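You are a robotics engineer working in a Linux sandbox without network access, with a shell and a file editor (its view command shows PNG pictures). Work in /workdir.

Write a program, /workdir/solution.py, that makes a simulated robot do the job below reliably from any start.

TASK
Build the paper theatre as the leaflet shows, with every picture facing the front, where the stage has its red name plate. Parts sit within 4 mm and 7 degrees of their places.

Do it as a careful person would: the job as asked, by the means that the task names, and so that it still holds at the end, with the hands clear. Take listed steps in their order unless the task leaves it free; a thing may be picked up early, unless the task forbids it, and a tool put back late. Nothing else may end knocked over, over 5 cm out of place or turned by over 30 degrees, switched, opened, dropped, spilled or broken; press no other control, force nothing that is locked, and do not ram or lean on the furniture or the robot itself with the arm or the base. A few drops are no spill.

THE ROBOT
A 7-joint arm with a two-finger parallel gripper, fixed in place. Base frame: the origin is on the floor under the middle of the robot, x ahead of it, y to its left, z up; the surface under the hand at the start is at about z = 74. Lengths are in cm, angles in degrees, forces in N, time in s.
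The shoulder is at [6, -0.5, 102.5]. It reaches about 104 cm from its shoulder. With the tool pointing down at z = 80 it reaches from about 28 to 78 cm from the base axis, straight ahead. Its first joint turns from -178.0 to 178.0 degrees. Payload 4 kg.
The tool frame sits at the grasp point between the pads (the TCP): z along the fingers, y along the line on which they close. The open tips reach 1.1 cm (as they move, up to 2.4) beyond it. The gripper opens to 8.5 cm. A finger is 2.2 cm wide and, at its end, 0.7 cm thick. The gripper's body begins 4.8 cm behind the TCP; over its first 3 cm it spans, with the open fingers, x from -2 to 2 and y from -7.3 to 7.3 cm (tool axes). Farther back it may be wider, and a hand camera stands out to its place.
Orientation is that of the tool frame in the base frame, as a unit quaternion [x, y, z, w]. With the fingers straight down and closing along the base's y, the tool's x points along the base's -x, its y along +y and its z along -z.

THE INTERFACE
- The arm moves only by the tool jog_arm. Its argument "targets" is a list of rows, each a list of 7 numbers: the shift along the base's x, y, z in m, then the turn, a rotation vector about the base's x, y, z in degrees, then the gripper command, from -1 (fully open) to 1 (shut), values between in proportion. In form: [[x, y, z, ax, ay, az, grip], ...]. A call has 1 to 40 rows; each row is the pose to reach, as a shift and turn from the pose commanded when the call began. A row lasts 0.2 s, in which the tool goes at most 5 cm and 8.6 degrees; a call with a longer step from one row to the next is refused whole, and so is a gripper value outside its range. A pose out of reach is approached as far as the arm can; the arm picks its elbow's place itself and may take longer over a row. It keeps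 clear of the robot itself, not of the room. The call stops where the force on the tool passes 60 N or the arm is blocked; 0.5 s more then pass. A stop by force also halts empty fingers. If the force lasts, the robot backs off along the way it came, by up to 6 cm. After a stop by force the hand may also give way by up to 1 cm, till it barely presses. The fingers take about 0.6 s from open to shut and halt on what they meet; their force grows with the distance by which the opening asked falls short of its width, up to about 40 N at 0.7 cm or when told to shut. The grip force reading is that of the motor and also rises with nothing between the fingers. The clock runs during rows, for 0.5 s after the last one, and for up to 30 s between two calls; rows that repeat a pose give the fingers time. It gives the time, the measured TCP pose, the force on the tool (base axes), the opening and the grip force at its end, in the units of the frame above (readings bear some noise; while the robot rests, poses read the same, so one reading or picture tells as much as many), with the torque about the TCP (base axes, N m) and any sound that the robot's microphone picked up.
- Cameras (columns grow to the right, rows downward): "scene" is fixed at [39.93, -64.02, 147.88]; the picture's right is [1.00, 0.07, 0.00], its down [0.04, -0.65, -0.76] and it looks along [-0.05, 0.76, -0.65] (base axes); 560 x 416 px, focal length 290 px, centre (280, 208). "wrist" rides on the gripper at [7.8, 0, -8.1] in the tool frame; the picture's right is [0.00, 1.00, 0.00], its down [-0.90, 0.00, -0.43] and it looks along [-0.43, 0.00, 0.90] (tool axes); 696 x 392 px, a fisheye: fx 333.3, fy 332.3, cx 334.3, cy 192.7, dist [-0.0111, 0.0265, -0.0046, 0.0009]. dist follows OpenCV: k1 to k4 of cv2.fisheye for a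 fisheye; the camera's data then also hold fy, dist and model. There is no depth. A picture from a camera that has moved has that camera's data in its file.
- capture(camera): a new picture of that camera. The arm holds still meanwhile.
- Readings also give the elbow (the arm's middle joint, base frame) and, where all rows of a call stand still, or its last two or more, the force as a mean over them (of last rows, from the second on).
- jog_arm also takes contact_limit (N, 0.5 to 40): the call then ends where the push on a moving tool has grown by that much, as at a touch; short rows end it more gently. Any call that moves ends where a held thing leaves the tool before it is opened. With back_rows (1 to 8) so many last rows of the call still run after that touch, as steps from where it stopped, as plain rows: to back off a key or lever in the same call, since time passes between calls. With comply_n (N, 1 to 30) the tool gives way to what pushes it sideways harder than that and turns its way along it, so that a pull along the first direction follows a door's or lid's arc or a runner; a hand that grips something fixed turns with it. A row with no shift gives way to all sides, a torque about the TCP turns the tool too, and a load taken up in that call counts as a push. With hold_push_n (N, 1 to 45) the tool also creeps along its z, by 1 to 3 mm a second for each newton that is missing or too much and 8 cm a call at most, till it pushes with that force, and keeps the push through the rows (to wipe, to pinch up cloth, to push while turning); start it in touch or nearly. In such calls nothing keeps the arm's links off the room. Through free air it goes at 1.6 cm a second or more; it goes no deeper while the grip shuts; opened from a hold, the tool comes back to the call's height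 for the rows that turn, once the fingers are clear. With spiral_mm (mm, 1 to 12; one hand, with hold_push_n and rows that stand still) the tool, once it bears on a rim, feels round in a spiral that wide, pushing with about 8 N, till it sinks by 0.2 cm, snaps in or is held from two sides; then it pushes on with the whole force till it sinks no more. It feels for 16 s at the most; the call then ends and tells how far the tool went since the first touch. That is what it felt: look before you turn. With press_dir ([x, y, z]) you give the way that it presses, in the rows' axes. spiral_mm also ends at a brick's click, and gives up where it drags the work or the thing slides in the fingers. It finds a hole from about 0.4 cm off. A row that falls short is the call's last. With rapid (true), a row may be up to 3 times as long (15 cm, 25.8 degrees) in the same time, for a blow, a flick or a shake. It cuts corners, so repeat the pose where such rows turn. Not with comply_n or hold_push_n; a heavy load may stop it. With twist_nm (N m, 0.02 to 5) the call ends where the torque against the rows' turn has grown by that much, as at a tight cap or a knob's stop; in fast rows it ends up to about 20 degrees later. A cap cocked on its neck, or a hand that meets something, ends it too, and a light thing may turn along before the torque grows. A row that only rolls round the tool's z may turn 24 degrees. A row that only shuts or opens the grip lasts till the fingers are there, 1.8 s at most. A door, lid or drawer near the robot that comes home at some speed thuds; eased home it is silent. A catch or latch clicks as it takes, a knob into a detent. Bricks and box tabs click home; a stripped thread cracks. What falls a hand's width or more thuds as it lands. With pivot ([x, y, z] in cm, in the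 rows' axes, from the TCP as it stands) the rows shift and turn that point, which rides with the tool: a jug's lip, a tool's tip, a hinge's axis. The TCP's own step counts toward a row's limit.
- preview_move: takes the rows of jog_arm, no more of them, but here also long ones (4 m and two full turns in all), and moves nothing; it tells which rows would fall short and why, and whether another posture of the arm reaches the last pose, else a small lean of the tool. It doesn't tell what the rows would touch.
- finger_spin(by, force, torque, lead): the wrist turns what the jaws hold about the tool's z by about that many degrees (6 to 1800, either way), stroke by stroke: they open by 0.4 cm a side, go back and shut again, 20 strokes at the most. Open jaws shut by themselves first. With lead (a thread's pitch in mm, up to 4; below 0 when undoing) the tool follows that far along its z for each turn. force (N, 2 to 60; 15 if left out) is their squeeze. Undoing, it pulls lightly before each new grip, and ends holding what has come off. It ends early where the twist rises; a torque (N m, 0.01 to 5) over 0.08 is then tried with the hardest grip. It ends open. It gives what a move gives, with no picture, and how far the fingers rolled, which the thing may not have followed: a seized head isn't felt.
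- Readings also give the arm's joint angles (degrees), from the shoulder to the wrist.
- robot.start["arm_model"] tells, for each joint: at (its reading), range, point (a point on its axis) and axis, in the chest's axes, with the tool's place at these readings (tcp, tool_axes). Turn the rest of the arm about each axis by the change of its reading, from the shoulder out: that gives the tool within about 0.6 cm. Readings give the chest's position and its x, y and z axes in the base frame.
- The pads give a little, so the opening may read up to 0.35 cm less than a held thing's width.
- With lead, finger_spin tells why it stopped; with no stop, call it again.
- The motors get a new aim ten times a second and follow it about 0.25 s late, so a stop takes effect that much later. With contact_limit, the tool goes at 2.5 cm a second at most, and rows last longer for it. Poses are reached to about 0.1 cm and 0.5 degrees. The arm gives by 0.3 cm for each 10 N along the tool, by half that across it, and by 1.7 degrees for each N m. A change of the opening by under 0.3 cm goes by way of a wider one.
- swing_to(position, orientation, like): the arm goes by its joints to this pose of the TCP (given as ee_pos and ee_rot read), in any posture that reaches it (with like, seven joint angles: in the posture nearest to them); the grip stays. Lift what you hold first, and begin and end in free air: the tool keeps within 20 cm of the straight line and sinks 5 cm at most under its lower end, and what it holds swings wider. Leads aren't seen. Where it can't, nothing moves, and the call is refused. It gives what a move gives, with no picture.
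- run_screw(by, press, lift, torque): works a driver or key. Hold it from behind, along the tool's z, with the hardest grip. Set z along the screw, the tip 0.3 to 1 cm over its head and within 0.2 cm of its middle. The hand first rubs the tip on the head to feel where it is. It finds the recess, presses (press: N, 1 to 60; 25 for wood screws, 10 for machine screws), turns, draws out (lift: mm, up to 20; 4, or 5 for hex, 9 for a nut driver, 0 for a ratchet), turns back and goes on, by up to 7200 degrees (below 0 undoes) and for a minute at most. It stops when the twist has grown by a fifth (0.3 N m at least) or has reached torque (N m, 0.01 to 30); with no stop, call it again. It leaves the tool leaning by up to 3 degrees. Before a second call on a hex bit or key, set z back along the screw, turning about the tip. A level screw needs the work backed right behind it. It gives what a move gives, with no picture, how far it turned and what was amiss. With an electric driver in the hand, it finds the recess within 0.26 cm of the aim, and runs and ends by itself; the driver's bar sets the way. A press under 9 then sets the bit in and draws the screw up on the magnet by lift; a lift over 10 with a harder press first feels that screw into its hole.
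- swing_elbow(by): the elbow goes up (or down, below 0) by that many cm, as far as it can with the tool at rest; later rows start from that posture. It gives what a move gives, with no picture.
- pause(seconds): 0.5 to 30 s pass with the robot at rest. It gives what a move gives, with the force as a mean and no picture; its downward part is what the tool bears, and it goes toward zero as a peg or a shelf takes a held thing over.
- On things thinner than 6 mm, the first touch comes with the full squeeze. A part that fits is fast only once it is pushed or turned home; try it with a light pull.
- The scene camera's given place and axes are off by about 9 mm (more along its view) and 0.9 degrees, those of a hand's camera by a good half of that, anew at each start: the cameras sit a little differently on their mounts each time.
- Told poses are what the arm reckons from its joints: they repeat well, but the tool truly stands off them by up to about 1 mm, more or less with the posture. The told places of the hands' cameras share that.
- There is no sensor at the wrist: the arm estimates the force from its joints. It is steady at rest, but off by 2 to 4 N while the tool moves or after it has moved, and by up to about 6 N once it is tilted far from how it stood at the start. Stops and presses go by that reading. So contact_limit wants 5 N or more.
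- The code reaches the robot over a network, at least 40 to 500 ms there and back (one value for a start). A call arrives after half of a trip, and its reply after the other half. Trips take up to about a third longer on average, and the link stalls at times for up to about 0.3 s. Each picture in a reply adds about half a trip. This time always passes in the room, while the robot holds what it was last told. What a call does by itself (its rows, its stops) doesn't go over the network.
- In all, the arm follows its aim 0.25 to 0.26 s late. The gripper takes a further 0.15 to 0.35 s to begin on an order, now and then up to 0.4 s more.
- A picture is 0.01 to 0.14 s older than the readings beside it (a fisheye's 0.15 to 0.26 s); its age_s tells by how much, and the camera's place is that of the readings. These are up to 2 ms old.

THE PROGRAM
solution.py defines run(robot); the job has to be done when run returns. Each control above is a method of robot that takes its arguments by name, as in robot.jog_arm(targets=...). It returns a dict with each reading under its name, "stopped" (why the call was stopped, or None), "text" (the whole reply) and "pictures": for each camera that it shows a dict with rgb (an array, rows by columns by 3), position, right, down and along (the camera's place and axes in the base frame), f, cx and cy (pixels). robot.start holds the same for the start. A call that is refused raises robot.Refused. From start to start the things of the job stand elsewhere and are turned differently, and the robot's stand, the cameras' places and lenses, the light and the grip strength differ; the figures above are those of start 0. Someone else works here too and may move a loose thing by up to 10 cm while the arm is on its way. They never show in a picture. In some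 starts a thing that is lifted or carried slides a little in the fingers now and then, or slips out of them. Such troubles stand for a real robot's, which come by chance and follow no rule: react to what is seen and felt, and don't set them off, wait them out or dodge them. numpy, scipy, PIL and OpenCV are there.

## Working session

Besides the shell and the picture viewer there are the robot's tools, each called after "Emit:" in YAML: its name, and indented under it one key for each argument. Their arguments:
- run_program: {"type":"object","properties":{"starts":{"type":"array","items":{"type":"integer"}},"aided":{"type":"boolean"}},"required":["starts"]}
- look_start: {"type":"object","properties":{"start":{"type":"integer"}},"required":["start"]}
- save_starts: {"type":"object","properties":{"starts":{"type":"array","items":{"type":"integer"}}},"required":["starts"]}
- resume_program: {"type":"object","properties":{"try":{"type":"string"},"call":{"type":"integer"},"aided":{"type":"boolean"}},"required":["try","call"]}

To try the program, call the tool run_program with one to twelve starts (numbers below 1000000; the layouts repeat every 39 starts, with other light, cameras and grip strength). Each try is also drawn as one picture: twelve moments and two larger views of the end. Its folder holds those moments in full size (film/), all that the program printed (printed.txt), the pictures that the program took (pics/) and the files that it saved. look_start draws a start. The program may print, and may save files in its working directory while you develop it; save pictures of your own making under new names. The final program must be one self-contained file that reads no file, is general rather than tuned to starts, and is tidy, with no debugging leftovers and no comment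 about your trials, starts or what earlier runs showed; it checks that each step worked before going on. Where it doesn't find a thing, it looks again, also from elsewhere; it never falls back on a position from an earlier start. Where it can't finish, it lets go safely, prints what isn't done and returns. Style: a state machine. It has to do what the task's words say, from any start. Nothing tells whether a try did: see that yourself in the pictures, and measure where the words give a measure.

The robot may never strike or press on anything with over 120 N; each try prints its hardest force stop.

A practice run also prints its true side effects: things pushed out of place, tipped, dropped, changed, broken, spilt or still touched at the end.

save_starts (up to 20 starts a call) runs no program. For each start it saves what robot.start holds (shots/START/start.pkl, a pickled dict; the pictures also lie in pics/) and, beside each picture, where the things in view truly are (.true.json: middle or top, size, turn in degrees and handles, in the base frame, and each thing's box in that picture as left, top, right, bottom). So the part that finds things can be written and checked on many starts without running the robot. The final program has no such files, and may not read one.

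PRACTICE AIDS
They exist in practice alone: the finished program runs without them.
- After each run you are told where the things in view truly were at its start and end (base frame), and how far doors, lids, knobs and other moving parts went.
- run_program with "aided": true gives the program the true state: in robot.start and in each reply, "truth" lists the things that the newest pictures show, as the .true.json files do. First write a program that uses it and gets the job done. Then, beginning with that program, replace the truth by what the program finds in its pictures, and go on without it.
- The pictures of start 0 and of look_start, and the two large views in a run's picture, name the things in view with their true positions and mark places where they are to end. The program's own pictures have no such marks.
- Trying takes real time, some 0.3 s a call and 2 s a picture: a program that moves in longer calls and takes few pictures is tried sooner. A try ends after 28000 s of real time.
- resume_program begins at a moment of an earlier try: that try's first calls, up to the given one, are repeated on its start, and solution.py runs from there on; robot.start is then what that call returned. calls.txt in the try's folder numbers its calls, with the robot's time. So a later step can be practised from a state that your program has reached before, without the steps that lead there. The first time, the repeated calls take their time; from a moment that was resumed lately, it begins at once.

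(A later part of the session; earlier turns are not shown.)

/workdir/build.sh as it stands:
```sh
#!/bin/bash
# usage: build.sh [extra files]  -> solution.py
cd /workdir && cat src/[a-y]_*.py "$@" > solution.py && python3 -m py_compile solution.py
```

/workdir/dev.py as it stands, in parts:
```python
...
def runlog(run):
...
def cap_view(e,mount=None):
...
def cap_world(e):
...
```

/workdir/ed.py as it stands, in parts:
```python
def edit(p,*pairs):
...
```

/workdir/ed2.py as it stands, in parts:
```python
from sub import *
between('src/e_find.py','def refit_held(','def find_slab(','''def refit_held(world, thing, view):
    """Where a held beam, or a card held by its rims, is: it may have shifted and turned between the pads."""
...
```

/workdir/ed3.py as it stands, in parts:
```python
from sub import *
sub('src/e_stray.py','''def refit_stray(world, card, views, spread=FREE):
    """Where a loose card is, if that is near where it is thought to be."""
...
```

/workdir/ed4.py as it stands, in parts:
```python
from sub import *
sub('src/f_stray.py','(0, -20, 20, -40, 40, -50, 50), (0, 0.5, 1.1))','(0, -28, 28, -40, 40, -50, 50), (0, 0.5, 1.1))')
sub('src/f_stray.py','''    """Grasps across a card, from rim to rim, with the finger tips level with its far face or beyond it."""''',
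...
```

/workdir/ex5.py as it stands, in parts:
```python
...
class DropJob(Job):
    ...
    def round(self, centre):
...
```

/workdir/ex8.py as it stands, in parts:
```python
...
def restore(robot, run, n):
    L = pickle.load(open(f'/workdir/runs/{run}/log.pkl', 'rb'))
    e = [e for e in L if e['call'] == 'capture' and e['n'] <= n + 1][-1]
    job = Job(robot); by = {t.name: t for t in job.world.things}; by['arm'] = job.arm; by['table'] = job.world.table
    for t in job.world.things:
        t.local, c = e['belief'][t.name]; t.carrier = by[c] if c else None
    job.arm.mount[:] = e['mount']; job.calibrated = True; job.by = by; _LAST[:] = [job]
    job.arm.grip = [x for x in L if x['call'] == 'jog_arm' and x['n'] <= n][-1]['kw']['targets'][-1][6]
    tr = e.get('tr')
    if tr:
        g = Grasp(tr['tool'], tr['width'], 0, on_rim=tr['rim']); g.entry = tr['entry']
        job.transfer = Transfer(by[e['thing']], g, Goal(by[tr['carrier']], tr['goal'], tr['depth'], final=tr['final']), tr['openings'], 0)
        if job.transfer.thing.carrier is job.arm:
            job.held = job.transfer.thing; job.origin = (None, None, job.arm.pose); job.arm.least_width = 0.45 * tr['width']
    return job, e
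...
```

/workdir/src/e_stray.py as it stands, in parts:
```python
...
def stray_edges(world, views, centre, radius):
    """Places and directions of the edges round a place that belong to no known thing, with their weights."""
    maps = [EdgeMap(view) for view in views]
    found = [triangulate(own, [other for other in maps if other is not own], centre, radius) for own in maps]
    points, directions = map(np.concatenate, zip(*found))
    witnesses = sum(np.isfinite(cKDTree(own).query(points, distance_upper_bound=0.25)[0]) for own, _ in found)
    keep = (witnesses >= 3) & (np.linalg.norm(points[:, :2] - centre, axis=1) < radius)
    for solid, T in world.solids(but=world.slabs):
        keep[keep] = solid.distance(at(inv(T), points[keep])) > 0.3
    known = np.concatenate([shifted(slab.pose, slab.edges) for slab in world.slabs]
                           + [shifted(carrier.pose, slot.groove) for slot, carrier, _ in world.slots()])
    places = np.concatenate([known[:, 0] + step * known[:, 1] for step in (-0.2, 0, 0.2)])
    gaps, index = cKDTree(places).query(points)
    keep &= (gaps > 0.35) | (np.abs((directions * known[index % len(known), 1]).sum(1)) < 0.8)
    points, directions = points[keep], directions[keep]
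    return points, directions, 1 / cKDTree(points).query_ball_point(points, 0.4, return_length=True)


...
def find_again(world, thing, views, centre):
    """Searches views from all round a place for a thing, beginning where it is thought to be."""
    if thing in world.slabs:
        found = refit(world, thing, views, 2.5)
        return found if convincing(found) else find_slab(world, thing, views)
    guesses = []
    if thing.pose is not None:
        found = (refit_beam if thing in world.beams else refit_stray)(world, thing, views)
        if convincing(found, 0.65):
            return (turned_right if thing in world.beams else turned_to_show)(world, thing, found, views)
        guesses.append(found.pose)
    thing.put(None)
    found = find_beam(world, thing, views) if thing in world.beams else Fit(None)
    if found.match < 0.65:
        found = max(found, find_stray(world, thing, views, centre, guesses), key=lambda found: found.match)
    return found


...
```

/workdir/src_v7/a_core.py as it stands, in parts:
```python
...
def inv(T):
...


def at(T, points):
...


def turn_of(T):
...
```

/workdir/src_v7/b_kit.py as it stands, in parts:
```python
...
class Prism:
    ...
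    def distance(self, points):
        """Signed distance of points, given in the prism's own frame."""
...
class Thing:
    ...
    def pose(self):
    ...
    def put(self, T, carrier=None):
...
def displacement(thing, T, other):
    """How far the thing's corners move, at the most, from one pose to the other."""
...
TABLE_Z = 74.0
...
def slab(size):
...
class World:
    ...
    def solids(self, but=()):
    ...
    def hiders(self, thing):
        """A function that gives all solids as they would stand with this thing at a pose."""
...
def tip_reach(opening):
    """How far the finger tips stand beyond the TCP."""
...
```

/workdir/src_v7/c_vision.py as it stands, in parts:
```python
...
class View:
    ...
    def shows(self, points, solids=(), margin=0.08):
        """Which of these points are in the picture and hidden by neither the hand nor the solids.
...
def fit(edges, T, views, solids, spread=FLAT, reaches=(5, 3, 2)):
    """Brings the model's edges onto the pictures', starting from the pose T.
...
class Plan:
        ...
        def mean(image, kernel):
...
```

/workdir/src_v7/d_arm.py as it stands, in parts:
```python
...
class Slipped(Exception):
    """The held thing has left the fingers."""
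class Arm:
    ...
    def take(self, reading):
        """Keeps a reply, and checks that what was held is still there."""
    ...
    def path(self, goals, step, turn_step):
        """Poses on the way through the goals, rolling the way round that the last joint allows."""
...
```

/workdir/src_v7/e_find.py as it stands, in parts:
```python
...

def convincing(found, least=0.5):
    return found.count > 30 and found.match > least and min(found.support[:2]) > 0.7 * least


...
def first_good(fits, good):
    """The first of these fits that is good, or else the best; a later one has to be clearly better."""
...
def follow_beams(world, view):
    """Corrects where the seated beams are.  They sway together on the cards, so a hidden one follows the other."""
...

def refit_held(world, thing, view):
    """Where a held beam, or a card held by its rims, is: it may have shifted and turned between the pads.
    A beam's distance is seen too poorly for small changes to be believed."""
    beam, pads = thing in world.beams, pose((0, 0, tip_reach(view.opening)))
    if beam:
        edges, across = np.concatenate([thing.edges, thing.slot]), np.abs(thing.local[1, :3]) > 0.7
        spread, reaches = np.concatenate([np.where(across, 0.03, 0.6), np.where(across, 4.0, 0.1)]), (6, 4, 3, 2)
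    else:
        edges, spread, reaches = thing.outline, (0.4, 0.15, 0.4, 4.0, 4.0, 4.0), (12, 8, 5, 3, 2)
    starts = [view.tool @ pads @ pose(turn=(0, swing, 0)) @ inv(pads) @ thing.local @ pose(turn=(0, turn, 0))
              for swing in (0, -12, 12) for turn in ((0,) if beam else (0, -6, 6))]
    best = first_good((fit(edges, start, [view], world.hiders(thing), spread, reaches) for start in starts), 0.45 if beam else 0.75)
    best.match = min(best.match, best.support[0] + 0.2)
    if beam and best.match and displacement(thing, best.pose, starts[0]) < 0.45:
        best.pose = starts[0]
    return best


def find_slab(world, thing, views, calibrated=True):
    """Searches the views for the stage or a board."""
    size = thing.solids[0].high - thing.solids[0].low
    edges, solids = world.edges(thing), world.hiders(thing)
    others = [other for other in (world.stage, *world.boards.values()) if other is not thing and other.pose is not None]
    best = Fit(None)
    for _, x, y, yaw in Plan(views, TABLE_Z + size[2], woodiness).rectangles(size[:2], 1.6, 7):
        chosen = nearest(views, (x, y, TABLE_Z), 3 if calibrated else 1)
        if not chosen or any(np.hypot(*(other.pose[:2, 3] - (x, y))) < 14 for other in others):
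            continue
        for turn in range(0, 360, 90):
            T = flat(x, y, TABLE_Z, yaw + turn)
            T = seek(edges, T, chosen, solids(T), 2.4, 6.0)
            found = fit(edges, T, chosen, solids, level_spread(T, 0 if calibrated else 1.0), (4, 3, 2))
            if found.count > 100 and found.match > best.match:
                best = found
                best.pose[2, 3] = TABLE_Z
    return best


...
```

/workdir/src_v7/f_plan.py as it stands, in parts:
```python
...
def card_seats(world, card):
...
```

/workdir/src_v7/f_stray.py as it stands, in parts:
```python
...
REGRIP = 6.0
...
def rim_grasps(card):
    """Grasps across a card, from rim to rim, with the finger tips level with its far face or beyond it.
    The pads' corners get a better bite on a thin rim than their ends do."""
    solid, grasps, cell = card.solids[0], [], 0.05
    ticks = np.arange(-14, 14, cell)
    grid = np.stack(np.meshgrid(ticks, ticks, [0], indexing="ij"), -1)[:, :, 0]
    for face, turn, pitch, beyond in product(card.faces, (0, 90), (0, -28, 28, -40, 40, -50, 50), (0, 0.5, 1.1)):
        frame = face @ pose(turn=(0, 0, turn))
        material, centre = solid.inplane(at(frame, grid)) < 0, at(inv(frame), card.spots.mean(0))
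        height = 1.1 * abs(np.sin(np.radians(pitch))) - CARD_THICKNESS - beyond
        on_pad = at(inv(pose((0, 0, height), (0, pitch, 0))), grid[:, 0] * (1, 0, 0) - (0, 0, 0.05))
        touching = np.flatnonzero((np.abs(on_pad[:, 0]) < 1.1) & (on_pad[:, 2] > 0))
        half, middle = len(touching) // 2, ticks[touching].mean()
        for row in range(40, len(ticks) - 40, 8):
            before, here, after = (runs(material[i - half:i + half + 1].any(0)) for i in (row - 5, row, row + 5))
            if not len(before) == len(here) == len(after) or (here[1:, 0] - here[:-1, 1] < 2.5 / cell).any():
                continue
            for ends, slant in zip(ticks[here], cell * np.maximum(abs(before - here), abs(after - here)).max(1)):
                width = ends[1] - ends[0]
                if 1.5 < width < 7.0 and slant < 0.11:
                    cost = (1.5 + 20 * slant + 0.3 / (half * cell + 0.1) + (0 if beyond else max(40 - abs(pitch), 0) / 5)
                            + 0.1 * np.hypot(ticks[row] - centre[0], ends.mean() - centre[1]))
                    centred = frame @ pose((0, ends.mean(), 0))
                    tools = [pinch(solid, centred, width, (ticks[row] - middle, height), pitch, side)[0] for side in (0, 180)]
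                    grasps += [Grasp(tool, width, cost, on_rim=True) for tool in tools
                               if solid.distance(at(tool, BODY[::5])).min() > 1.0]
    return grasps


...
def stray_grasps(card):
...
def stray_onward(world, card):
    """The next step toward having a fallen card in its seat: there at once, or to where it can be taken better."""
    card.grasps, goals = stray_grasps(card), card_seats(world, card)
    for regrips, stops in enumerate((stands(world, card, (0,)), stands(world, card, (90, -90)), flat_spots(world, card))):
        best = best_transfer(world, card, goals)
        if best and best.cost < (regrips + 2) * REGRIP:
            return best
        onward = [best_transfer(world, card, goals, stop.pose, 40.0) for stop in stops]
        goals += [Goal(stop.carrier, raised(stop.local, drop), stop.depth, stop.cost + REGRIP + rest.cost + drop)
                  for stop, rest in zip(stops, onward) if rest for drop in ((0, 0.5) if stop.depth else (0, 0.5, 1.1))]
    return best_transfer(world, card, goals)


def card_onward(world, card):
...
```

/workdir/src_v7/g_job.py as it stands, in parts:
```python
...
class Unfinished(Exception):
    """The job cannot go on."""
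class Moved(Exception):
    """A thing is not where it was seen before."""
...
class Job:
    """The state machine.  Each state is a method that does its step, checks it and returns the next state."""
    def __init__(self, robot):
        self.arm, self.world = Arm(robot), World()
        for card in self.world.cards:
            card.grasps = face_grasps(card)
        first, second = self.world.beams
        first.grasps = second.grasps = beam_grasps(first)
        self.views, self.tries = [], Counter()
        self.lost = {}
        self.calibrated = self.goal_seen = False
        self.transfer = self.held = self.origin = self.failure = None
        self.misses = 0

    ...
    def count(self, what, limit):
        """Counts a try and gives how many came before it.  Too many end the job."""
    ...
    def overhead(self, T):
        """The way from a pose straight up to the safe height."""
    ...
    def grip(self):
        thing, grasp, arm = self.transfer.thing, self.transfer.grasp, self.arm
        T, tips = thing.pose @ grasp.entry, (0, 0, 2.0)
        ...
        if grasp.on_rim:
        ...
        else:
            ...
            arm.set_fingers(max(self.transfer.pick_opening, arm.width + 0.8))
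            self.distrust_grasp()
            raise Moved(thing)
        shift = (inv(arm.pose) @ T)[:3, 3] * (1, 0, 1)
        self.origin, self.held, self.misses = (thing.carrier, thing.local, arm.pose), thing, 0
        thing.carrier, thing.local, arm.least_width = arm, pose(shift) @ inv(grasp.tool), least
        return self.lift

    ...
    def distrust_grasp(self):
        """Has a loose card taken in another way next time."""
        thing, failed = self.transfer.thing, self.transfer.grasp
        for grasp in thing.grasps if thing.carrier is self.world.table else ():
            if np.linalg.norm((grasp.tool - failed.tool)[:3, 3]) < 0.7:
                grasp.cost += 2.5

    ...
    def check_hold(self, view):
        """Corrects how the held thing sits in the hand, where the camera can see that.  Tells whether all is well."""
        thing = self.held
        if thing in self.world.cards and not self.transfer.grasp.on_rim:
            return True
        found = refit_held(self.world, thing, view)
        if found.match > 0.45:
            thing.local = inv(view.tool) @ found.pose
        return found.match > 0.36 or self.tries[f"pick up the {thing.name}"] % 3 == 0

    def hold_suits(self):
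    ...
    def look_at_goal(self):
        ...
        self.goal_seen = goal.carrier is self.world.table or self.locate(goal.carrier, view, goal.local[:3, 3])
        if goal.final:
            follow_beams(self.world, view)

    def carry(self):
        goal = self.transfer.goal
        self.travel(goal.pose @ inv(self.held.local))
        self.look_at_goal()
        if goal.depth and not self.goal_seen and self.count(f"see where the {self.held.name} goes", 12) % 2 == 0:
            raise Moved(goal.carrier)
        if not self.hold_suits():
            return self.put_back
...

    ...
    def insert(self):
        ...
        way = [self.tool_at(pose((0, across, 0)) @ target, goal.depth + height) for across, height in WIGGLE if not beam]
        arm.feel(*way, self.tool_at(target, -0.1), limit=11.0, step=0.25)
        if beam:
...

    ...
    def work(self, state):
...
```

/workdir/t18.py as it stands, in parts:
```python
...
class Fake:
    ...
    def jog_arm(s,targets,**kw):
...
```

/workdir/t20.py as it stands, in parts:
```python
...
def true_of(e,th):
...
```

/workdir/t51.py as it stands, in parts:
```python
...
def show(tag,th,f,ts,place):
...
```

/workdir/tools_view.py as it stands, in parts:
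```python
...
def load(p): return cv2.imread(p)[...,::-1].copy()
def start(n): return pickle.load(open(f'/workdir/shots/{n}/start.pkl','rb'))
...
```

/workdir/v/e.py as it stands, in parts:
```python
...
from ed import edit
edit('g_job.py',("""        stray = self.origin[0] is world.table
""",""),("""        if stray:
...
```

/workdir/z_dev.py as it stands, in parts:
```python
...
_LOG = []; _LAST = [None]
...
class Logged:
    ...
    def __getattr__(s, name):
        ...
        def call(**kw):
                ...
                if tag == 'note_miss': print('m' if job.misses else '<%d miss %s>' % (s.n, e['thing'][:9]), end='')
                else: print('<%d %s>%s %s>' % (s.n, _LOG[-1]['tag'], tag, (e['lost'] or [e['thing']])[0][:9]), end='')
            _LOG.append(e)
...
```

```bash
cd /workdir; export OMP_NUM_THREADS=1 OPENBLAS_NUM_THREADS=1; timeout 200 python3 t32.py 034_start174 398 450
```

```text
399 search look ([0.02, 0.01, 0.0], 'tilt', 90, 90, 'yaw', -123.0, -123)
401 search look ([0.02, 0.01, 0.0], 'tilt', 90, 90, 'yaw', -123.0, -123)
403 search look ([0.02, 0.01, 0.0], 'tilt', 90, 90, 'yaw', -123.0, -123)
405 search look ([0.02, 0.01, 0.0], 'tilt', 90, 90, 'yaw', -123.0, -123)
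407 search look ([0.02, 0.01, 0.0], 'tilt', 90, 90, 'yaw', -123.0, -123)
408 approach 40 [52.6, -20.49, 93.8] w 8.52 g 0.0 F [-2.4, 1.7, -1.1] 
409 approach 1 [52.6, -20.49, 93.8] w 6.8 g 0.1 F [-2.5, 1.7, -1.2] 
410 approach look ([-0.0, 0.02, -0.0], 'tilt', 90, 90, 'yaw', -123.0, -123)
411 approach 7 [51.26, -22.47, 79.54] w 6.8 g 0.1 F [-1.2, 1.0, -3.5] 
412 approach look ([0.04, 0.01, -0.0], 'tilt', 90, 90, 'yaw', -123.0, -123)
413 grip 18 [52.56, -20.48, 76.76] w 6.8 g 0.2 F [-0.8, 1.0, -3.4] 
414 grip 3 [52.58, -20.51, 77.28] w 6.8 g 0.0 F [-0.8, 1.9, -2.5] 
415 grip 2 [52.62, -20.53, 77.32] w 5.24 g 1.5 F [0.2, 0.7, -0.5] 
416 grip 3 [52.57, -20.51, 77.37] w 4.8 g 14.7 F [-0.3, 1.9, 1.4] 
417 lift 6 [52.55, -20.5, 79.35] w 4.8 g 14.3 F [-1.6, 1.8, -2.8] 
418 lift look ([0.05, 0.04, 0.02], 'tilt', 90, 90, 'yaw', -124.0, -123)
419 carry 21 [42.66, -10.87, 101.55] w 4.8 g 14.5 F [-1.0, 0.0, -1.0] 
420 carry look ([0.57, -0.03, -0.2], 'tilt', 90, 90, 'yaw', -172.0, -177)
421 carry 6 [42.3, -10.58, 88.99] w 4.8 g 14.2 F [-1.2, 1.2, -1.0] 
422 align look ([0.65, -0.04, -0.14], 'tilt', 90, 90, 'yaw', -174.0, 12)
423 align 6 [42.22, -10.65, 86.79] w 4.8 g 14.5 F [-2.1, 1.4, 1.0] 
424 align look ([0.61, 0.02, -0.16], 'tilt', 90, 90, 'yaw', -174.0, 24)
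425 align 3 [42.17, -10.58, 86.19] w 4.8 g 14.4 F [-0.4, -0.8, 5.1] 
426 align look ([0.51, 0.04, -0.63], 'tilt', 90, 90, 'yaw', -170.0, 112)
427 insert 13 [42.04, -10.6, 86.03] w 4.8 g 14.2 F [0.2, 1.4, -0.5] stopped in row 5: the force on
428 note_miss 6 [42.04, -10.62, 88.2] w 4.8 g 14.8 F [0.0, 1.2, -1.5] 
429 align look ([0.25, -0.06, -0.41], 'tilt', 90, 90, 'yaw', -159.0, -16)
430 align 6 [41.65, -10.44, 86.14] w 4.8 g 14.0 F [0.8, 3.3, 0.0] 
431 align look ([0.08, -0.07, -0.63], 'tilt', 89, 90, 'yaw', -171.0, 123)
432 align 3 [41.35, -10.52, 86.04] w 4.8 g 13.9 F [0.2, 2.7, 0.2] stopped in row 3: the force on
433 note_miss 6 [41.41, -10.49, 88.2] w 4.8 g 14.9 F [-1.4, 2.2, -0.7] 
434 align look ([-0.21, -0.06, -0.92], 'tilt', 90, 90, 'yaw', -165.0, -70)
435 align 6 [41.12, -10.51, 86.06] w 4.8 g 14.5 F [1.1, 1.4, 0.3] 
436 align look ([-0.53, -0.29, -0.83], 'tilt', 89, 90, 'yaw', -163.0, 14)
437 align 3 [41.0, -10.57, 86.03] w 4.8 g 14.5 F [0.3, 0.8, -0.1] stopped in row 3: the force on
438 note_miss 6 [41.0, -10.6, 88.23] w 4.8 g 14.4 F [-0.6, 1.4, -0.3] 
439 align look ([-0.8, -0.41, -0.82], 'tilt', 90, 90, 'yaw', -157.0, 2)
440 align 6 [40.57, -10.64, 86.03] w 4.8 g 14.3 F [-2.3, 0.7, -0.3] 
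441 align look ([-0.79, -0.46, -0.86], 'tilt', 89, 90, 'yaw', -159.0, -22)
442 align 3 [40.66, -10.63, 85.96] w 4.8 g 14.7 F [-0.5, 2.0, -2.8] stopped in row 3: the force on
443 note_miss 6 [40.66, -10.63, 88.21] w 4.8 g 14.1 F [-1.4, 2.9, -0.6] 
444 align look ([-0.78, -0.47, -0.84], 'tilt', 90, 90, 'yaw', -152.0, -5)
445 align 6 [40.73, -10.89, 85.94] w 4.8 g 14.5 F [-1.7, -0.1, 4.4] 
446 align look ([-0.77, -0.52, -0.96], 'tilt', 89, 90, 'yaw', -158.0, -146)
447 align 3 [40.63, -10.92, 85.57] w 4.8 g 14.9 F [-1.7, 0.0, 11.2] 
448 align look ([-0.88, -0.49, -0.6], 'tilt', 89, 90, 'yaw', -160.0, 23)
449 insert 14 [40.33, -11.01, 83.32] w 4.24 g 0.1 F [0.7, 0.8, -0.7] stopped in row 13: the held th
```

View /workdir/v/a.png

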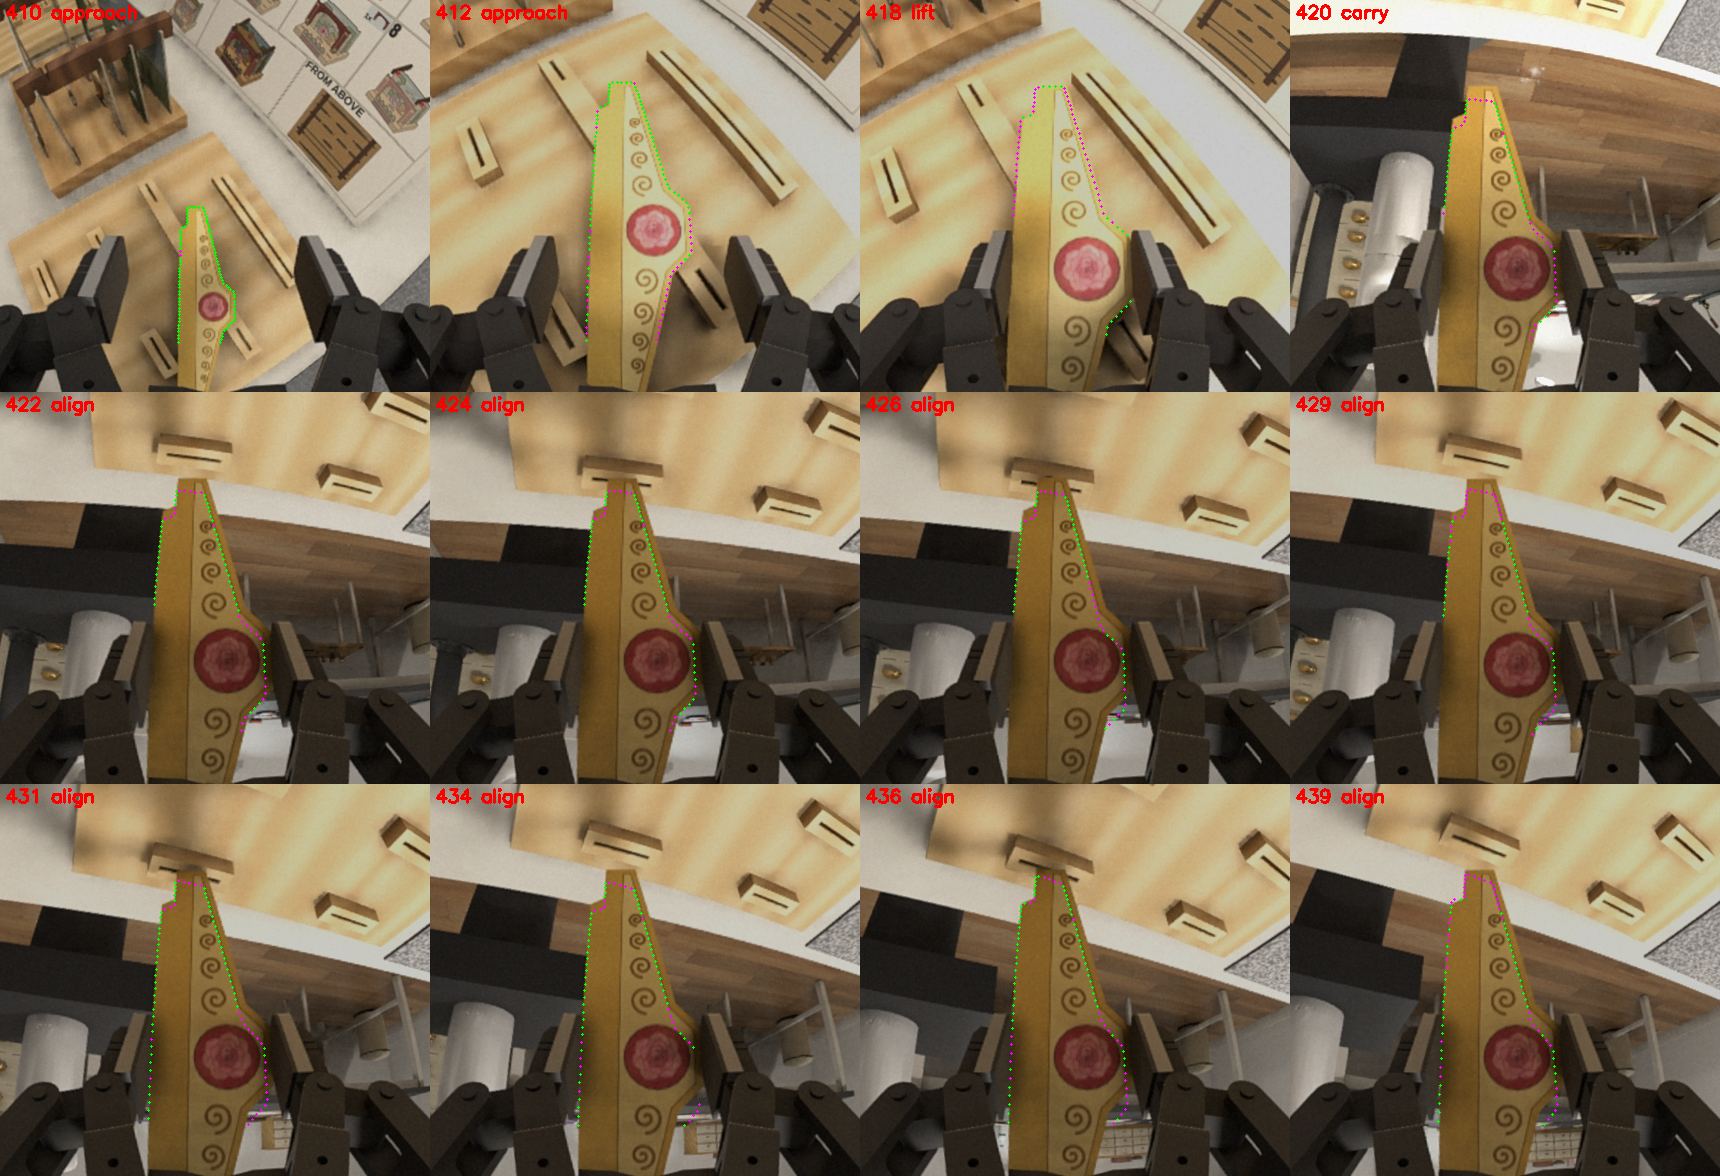

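```bash
cd /workdir; export OMP_NUM_THREADS=1 OPENBLAS_NUM_THREADS=1; cat > t52.py <<'EOF'
# replay of in-hand fits of rim-held cards
from t20 import *
def seqs():
    for d in sorted(glob.glob('/workdir/runs/0[23]*')):
        run=os.path.basename(d)
        if not os.path.exists(d+'/log.pkl') or run[:3]<'023': continue
        L,C=runlog(run); cur=[]
        for e in C+[None]:
            held=e and e.get('tr') and e['tr']['rim'] and e['belief'][e['thing']][1]=='arm' and e['truth']
            if cur and (not held or e['tag']=='lift'): yield run,cur; cur=[]
            if held and (cur or e['tag']=='lift'): cur.append(e)
def new_fit(world,thing,view,gripped):
    pads=pose((0,0,tip_reach(view.opening)))
    starts=[view.tool@pads@pose(turn=(0,swing,0))@inv(pads)@local@pose(turn=(0,turn,0)) for swing,turn in product((0,-12,12),(0,-6,6)) for local in (gripped,thing.local)]
    def fits():
        yield fit(thing.outline,starts[0],[view],world.hiders(thing),(0.15,0.1,0.15,1.5,1.5,1.5),(4,3,2))
        for s in starts: yield fit(thing.outline,s,[view],world.hiders(thing),(0.4,0.15,0.4,4.0,4.0,4.0),(12,8,5,3,2))
    return first_good(fits(),0.75)
if __name__=='__main__':
  for run,S in seqs():
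    S=[e for e in S if e['tag']!='search'][:8]; print(run,S[0]['n'],S[0]['thing'],'pitch %.0f'%np.degrees(np.arccos(abs(S[0]['tr']['tool'][1,2]))))
    for method in ('keep','old','new'):
        gripped=local=S[0]['belief'][S[0]['thing']][0]; out=''
        for e in S:
            W=cap_world(e); th=W.by[e['thing']]; th.local=local; v=cap_view(e); m=0
            if method!='keep':
                f=refit_held(W,th,v) if method=='old' else new_fit(W,th,v,gripped); m=f.match
                if f.match>0.45: local=th.local=inv(v.tool)@f.pose
            t,c=true_of(e,th); out+=' %.2f/%.2f'%(np.linalg.norm(np.array(t['centre'])-c),m) if t else ' --'
        print('  ',method.ljust(4),out,flush=True)
EOF
timeout 560 python3 t52.py; cat v/t51_*.txt | grep -c .; grep BAD v/t51_*.txt
```

```text
023_start123 111 flower urn pitch 28
   keep  0.16/0.00 0.14/0.00 0.12/0.00 0.15/0.00
   old   0.17/0.69 0.13/0.58 0.10/0.62 0.20/0.60
   new   0.16/0.66 0.13/0.61 0.11/0.64 0.19/0.67
023_start123 150 flower urn pitch 40
   keep  0.11/0.00 0.07/0.00 0.07/0.00 0.04/0.00 0.06/0.00
   old   0.21/0.65 0.12/0.83 0.09/0.73 0.12/0.76 0.17/0.80
   new   0.18/0.66 0.10/0.88 0.14/0.71 0.10/0.78 0.13/0.78
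026_start126 132 footlights pitch 50
   keep  0.14/0.00 0.25/0.00 0.27/0.00 0.29/0.00 0.24/0.00
   old   0.13/0.72 0.09/0.89 0.10/0.78 0.07/0.84 0.12/0.82
   new   0.13/0.71 0.10/0.90 0.09/0.78 0.06/0.83 0.12/0.83
028_start161 274 right column pitch 40
   keep  0.15/0.00 0.10/0.00 0.09/0.00 0.03/0.00
   old   0.46/0.79 0.28/0.88 0.34/0.76 0.38/0.70
   new   0.10/0.82 0.13/0.86 0.11/0.80 0.04/0.76
028_start161 310 right column pitch 50
   keep  0.09/0.00 0.05/0.00 0.08/0.00 0.02/0.00 0.05/0.00
   old   0.07/0.79 0.06/0.92 0.13/0.95 0.07/0.96 0.07/0.98
   new   0.07/0.79 0.04/0.94 0.10/0.95 0.03/0.96 0.06/0.98
028_start162 173 armchair pitch 40
   keep  0.36/0.00 0.35/0.00 0.36/0.00 0.36/0.00
   old   0.13/0.64 0.15/0.78 0.08/0.75 0.08/0.75
   new   0.13/0.64 0.15/0.78 0.08/0.75 0.08/0.75
028_start162 211 armchair pitch 50
   keep  0.10/0.00 0.05/0.00 0.08/0.00 0.13/0.00 0.08/0.00 0.12/0.00 0.13/0.00 0.14/0.00
   old   0.11/0.67 0.20/0.89 0.17/0.85 0.15/0.81 0.13/0.80 0.27/0.65 0.18/0.76 0.14/0.81
   new   0.10/0.71 0.14/0.87 0.13/0.81 0.12/0.81 0.11/0.74 0.14/0.77 0.19/0.77 0.15/0.83
034_start174 361 crest pitch 40
   keep  0.07/0.00 0.05/0.00
   old   0.08/0.77 0.06/0.92
   new   0.07/0.77 0.04/0.92
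034_start174 418 crest pitch 50
   keep  0.07/0.00 0.10/0.00 0.07/0.00 0.06/0.00 0.09/0.00 0.16/0.00 0.12/0.00 0.08/0.00
   old   0.58/0.64 0.70/0.68 0.66/0.66 0.76/0.63 0.71/0.50 0.61/0.47 0.93/0.66 1.01/0.56
   new   0.04/0.74 0.07/0.95 0.04/0.93 0.04/0.93 0.08/0.88 0.07/0.91 0.06/0.85 0.08/0.86
16
v/t51_0.txt:158 437 second off0 m0.25 e0.4 BAD
v/t51_0.txt:161 327 right  off0 m0.58 e16.8 BAD
```

```bash
cd /workdir; cat > /tmp/e2.py <<'EOF'
from ed import edit
edit('e_find.py',
(('def refit_held(world, thing, view):','def find_slab'),'''def swung(view, local, swing):
    """The pose of a thing that is held so, once it has swung between the pads."""
    pads = pose((0, 0, tip_reach(view.opening)))
    return view.tool @ pads @ pose(turn=(0, swing, 0)) @ inv(pads) @ local


def refit_held_beam(world, beam, view):
    """Where a held beam is.  Its distance is seen too poorly for small changes to be believed."""
    edges, across = np.concatenate([beam.edges, beam.slot]), np.abs(beam.local[1, :3]) > 0.7
    spread = np.concatenate([np.where(across, 0.03, 0.6), np.where(across, 4.0, 0.1)])
    starts = [swung(view, beam.local, swing) for swing in (0, -12, 12)]
    best = first_good((fit(edges, start, [view], world.hiders(beam), spread, (6, 4, 3, 2)) for start in starts), 0.45)
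    best.match = min(best.match, best.support[0] + 0.2)
    if best.match and displacement(beam, best.pose, starts[0]) < 0.45:
        best.pose = starts[0]
    return best


def refit_held_card(world, card, view, gripped):
    """Where a card is that is held by its rims: most likely still as it was gripped."""
    trials = [(view.tool @ gripped, (0.15, 0.1, 0.15, 1.5, 1.5, 1.5), (4, 3, 2))]
    trials += [(swung(view, local, swing) @ pose(turn=(0, turn, 0)), (0.4, 0.15, 0.4, 4.0, 4.0, 4.0), (12, 8, 5, 3, 2))
               for swing, turn, local in product((0, -12, 12), (0, -6, 6), (gripped, card.local))]
    return first_good((fit(card.outline, start, [view], world.hiders(card), *search) for start, *search in trials), 0.75)


'''))
edit('e_stray.py',
('''solid.distance(at(inv(T), points[keep])) > 0.3
''','''solid.distance(at(inv(T), points[keep])) > 0.25 + 0.025 * (points[keep, 2] - TABLE_Z)
'''))
edit('f_stray.py',
('''(0 if beyond else max(40 - abs(pitch), 0) / 5)
                            + 0.1''','''(0 if beyond else max(40 - abs(pitch), 0) / 3)
                            + max(width - 5.0, 0) + 0.1'''),
('''    card.grasps, goals = stray_grasps(card), card_seats(world, card)
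''','''    card.grasps, goals = stray_grasps(card), card_seats(world, card)
    middle = np.mean([slab.pose[:3, 3] for slab in world.slabs], 0)
    outlying = lambda stop: max(np.linalg.norm(stop.pose[:3, 3] - middle) - 15, 0) / 8
'''),
('''stop.cost + REGRIP + rest.cost + drop)''','''stop.cost + outlying(stop) + REGRIP + rest.cost + drop)'''))
edit('g_job.py',
(('''        thing = self.held
        if thing in self.world.cards and not self.transfer.grasp.on_rim:''','''        if found.match > 0.45:
            thing.local'''),'''        thing = self.held
        if thing in self.world.beams:
            found = refit_held_beam(self.world, thing, view)
        elif self.transfer.grasp.on_rim:
            found = refit_held_card(self.world, thing, view, self.gripped)
        else:
            return True
'''),
('''        self.transfer = self.held = self.origin = self.failure = None''','''        self.transfer = self.held = self.gripped = self.origin = self.failure = None'''),
('''        shift = (inv(arm.pose) @ T)[:3, 3] * (1, 0, 1)
''','''        self.gripped = pose((inv(arm.pose) @ T)[:3, 3] * (1, 0, 1)) @ inv(grasp.tool)
'''),
('''arm, pose(shift) @ inv(grasp.tool), least''','''arm, self.gripped, least'''),
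('''        if goal.final:
            follow_beams(self.world, view)

''','''        if goal.final:
            follow_beams(self.world, view)
        return view

'''),
('''        self.look_at_goal()
        if goal.depth and not self.goal_seen and self.count(f"see where the {self.held.name} goes", 12) % 2 == 0:
            raise Moved(goal.carrier)
''','''        view = self.look_at_goal()
        if goal.depth and not self.goal_seen and (self.misses or in_sight(self.world, goal.carrier, view) > 0.25):
            if self.count(f"see where the {self.held.name} goes", 12) % 2 == 0:
                raise Moved(goal.carrier)
'''),
('''limit=11.0, step=0.25)''','''limit=7.0 if self.transfer.grasp.on_rim else 11.0, step=0.25)'''),
('''        thing, failed = self.transfer.thing, self.transfer.grasp
        for grasp in thing.grasps if thing.carrier is self.world.table else ():
''','''        thing, failed = self.transfer.thing, self.transfer.grasp
        for grasp in thing.grasps if failed.on_rim or thing.carrier is self.world.table else ():
'''),
('''        thing.put(None)
        self.lost.clear()
''','''        self.distrust_grasp()
        thing.put(None)
        self.lost.clear()
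'''))
edit('e_find.py',
('''def convincing(found''','''def in_sight(world, slab, view):
    """The share of the upper edges of the stage or a board that a view should show."""
    rim = slab.edges[slab.edges[:, 0, 2] > slab.solids[0].high[2] - 0.01, 0]
    return view.shows(at(slab.pose, rim + (0, 0, 0.12)), world.solids()).mean()


def convincing(found'''))
EOF
python3 /tmp/e2.py; grep -n "refit_held" src/*.py; sed -i 's/job.held = job.transfer.thing; job.origin/job.held = job.transfer.thing; job.gripped = job.held.local; job.origin/' ex8.py
cat > t53.py <<'EOF'
# share of the goal carrier in sight at the carry looks
from t20 import *
for pat in sys.argv[1:]:
  for d in sorted(glob.glob('/workdir/runs/'+pat)):
    run=os.path.basename(d); L,C=runlog(run); out=''
    for e in C:
        if e['tag']=='carry' and e['tr']['carrier']!='table':
            W=cap_world(e); s=in_sight(W,W.by[e['tr']['carrier']],cap_view(e)); out+=' %.2f'%s+('r' if e['tr']['rim'] else '')
    print(run,out)
EOF
export OMP_NUM_THREADS=1 OPENBLAS_NUM_THREADS=1; timeout 300 python3 t53.py '034*' '028*'; grep BAD v/t51_*.txt
```

```text
src/e_find.py:92:def refit_held_beam(world, beam, view):
src/e_find.py:104:def refit_held_card(world, card, view, gripped):
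src/g_job.py:295:            found = refit_held_beam(self.world, thing, view)
src/g_job.py:297:            found = refit_held_card(self.world, thing, view, self.gripped)
034_start168  0.93 0.86 0.72 0.49 0.98 0.86 0.64 0.40 0.56 0.39 0.59 0.65 0.40 0.48
034_start169  0.88 0.70 0.86 0.88 0.91 0.68 0.41 0.63 0.38 0.58 0.59 0.44 0.44 0.46
034_start170  0.88 0.85 0.71 0.80 0.91 0.69 0.63 0.40 0.57 0.38 0.54 0.32 0.46 0.28
034_start171  0.88 0.70 0.85 0.81 0.92 0.46 0.89 0.39 0.61 0.38 0.56 0.57 0.57 0.00 0.28 0.43 0.62 0.32
034_start172  0.87 0.49 0.46 0.72 0.88 0.88 0.96 0.62 0.40 0.56 0.38 0.57
034_start173  0.89 0.86 0.74 0.83 0.73 1.00 0.45 0.42 0.61 0.39 0.59 0.65 0.43 0.23
034_start174  0.87 0.86 0.72 0.87 0.88 0.68 0.63 0.41 0.58 0.38 0.60 0.44 0.66 0.04r 0.08r
034_start175  0.93 0.86 0.73 0.90 0.92 0.90 0.61 0.41 0.56 0.39 0.60 0.44 0.24 0.21
034_start176  0.92 0.73 0.86 0.51 0.64 0.88 0.40 0.59 0.39 0.55 0.58 0.43 0.13 0.34
028_start157  0.77 0.85 0.71 0.65 0.73 0.69 0.61 0.40 0.56 0.38 0.56 0.59 0.59 0.59 0.58 0.41 0.27
028_start158  0.87 0.85 0.72 0.88 0.87 0.96 0.62 0.40 0.57 0.39 0.58 0.08 0.31 0.51 0.55 0.47 0.47
028_start159  0.87 0.78 0.72 0.87 0.88 0.90 0.77 0.61 0.56 0.39 0.57 0.56 0.44 0.44 0.22
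028_start160  0.89 0.86 0.74 0.68 0.93 0.96 0.63 0.41 0.57 0.39 0.60 0.60 0.54 0.65 0.27
028_start161  0.93 0.86 0.87 0.88 0.93 0.69 0.64 0.41 0.59 0.53r 0.39 0.60 0.43 0.53 0.55 0.51 0.52
028_start162  0.88 0.39r 0.85 0.72 0.88 0.87 0.69 0.63 0.40 0.58 0.38 0.59 0.42 0.43 0.66 0.47
v/t51_0.txt:158 437 second off0 m0.25 e0.4 BAD
v/t51_0.txt:161 327 right  off0 m0.58 e16.8 BAD
```

```bash
cd /workdir; sed -i 's/in_sight(self.world, goal.carrier, view) > 0.25/in_sight(self.world, goal.carrier, view) > 0.15/' src/g_job.py; cat > t54.py <<'EOF'
# natural drops: where on the way
from t20 import *
import re
for d in sorted(glob.glob('/workdir/runs/0*')):
    run=os.path.basename(d)
    if not os.path.exists(d+'/log.pkl') or run[:3] not in ('013','016','028','029','034') and run[:3]<'035': continue
    L=pickle.load(open(d+'/log.pkl','rb')); t0=None
    for a,e in zip(L,L[1:]):
        s=e['state']
        if e['tag']=='lift' and a['tag']!='lift': t0=a['state']['clock']; p0=np.array(a['state']['ee_pos'])
        if e['call']=='jog_arm' and 'left the' in (s.get('stopped') or ''):
            print(run,e['n'],e['tag'],e['thing'],'rim' if e.get('tr',{}).get('rim') else '',re.findall(r'row \d+',s['stopped']),'of',len(e['kw']['targets']),'t+%.1f'%(s['clock']-t0),(np.array(s['ee_pos'])-p0).round(0),'z',s['ee_pos'][2])
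EOF
python3 t54.py; cat v/t51_*.txt | wc -l
```

```text
013_start46 239 carry right column  ['row 12'] of 12 t+5.8 [17. 23. 16.] z 102.68
016_start86 65 carry armchair  ['row 7'] of 16 t+5.1 [ 1. -3. 16.] z 96.79
016_start98 148 carry dancer  ['row 18'] of 23 t+38.9 [ -2. -42.  21.] z 102.32
028_start161 249 carry right column  ['row 14'] of 31 t+5.4 [ 2. 12. 16.] z 102.07
028_start162 65 carry armchair  ['row 15'] of 15 t+6.1 [ 12. -31.  16.] z 96.09
028_start162 118 grip armchair rim ['row 3'] of 3 t+166.5 [ 10. -16.  -3.] z 76.88
029_start163 231 carry left column  ['row 7'] of 14 t+3.8 [-0.  0. 16.] z 102.14
029_start164 241 carry left column  ['row 7'] of 14 t+3.9 [ 1.  1. 16.] z 102.17
034_start172 75 carry armchair  ['row 15'] of 16 t+5.6 [ 12. -32.  16.] z 96.05
034_start173 373 carry second beam  ['row 16'] of 21 t+6.0 [ 11. -32.  17.] z 94.49
034_start174 335 carry crest  ['row 7'] of 14 t+4.4 [-0. -1. 17.] z 95.42
034_start174 378 carry crest rim ['row 10'] of 30 t+37.0 [-14. -48.  20.] z 97.85
034_start174 449 insert crest rim ['row 13'] of 14 t+47.0 [-12.  10.   6.] z 83.32
034_start175 153 carry backdrop  ['row 7'] of 21 t+4.2 [-0.  0. 16.] z 102.82
46
```

```bash
cd /workdir; cat > ex9.py <<'EOF'

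# practice driver: the whole job, with three parts dropped on purpose on their way
class DropJob(Job):
    def setup(self):
        self.rng = np.random.default_rng(int(abs(self.arm.robot.start['ee_pos'][1]) * 1000 + self.arm.robot.start['pictures']['wrist']['rgb'].sum() % 9973))
        self.to_drop = set(self.rng.choice([p.name for p in self.world.parts], 3, replace=False)); self.dropped = []
    def carry(self):
        arm, thing = self.arm, self.held
        if thing.name not in self.to_drop or not self.transfer.goal.final: return Job.carry(self)
        self.to_drop.remove(thing.name); self.dropped.append(thing)
        climb, end = self.overhead(arm.pose), self.overhead(self.transfer.goal.pose @ inv(thing.local))[-1]
        poses = arm.path([*climb, climb[-1], end], 4.5, 8.0)
        k = int(self.rng.integers(len(climb) - 1, max(min(len(poses), 18) - 1, len(climb))))
        O = arm.pose; part = poses[:k + 3]; w = self.transfer.grasp.width
        rows = [[*((T[:3, 3] - O[:3, 3]) / 100).tolist(), *turn_of(T @ inv(O)).tolist(), 1.0 if i < k else 1 - 2 * (w + 0.9) / 8.53] for i, T in enumerate(part + part[-1:] * 3)]
        arm.least_width = 0; arm.grip = rows[-1][6]; arm.take(arm.robot.jog_arm(targets=rows))
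        print('\nDROP', thing.name, _LOG[-1]['n'], end=' ')
        raise Slipped()
    def skip(self, thing, why):
        W = self.world; print('FAIL', why, end=' '); self.dropped.remove(thing); self.lost.pop(thing, None)
        if thing not in W.cards[:-1]: raise Unfinished(why)
        W.cards.remove(thing); W.parts.remove(thing)
    def search(self):
        thing = next(iter(self.lost))
        self.tries['ring', thing.name] += 1
        if thing in self.dropped and not self.held and (self.tries['ring', thing.name] > 14 or self.tries['ring', thing.name] > 4 and thing.pose is None and not self.tries['found', thing.name]):
            self.skip(thing, 'rings'); return self.choose
        return Job.search(self)
    def choose(self):
        for thing in list(self.dropped):
            if thing.pose is not None: self.tries['found', thing.name] = 1
            if thing.carrier is self.world.stage and thing not in self.lost: print('OK', end=' '); self.dropped.remove(thing)
        if self.failure or self.lost or not self.dropped: return Job.choose(self)
        thing = self.dropped[0]
        if self.tries[f'pick up the {thing.name}'] > 8: self.skip(thing, 'picks'); return self.choose
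        if thing in self.world.cards[:-1]:
            tr = self.transfer = card_onward(self.world, thing)
            if not tr: self.skip(thing, 'no plan'); return self.choose
            state = self.approach
        else:
            state = Job.choose(self); tr = self.transfer
        if tr: print('{%s %s c%.0f}' % ('seat' if tr.goal.final else tr.goal.carrier.name[:3], 'rim' * tr.grasp.on_rim, tr.cost), end='')
        return state
def run(robot):
    job = DropJob(robot); job.setup(); job.work(job.survey)
EOF
sed -i "s/                else: print('<%d %s>%s %s>'/                elif tag == 'search': print('s', end='')\n                else: print('<%d %s>%s %s>'/" z_dev.py; ./build.sh ex9.py z_dev.py; sleep 400; cat v/t51_*.txt | wc -l; grep BAD v/t51_*.txt
```

```text
93
v/t51_0.txt:158 437 second off0 m0.25 e0.4 BAD
v/t51_0.txt:161 327 right  off0 m0.58 e16.8 BAD
v/t51_0.txt:172 811 armcha off0 m0.44 e0.2 BAD
v/t51_0.txt:174 498 crest off54 m0.53 e91.2 BAD
```

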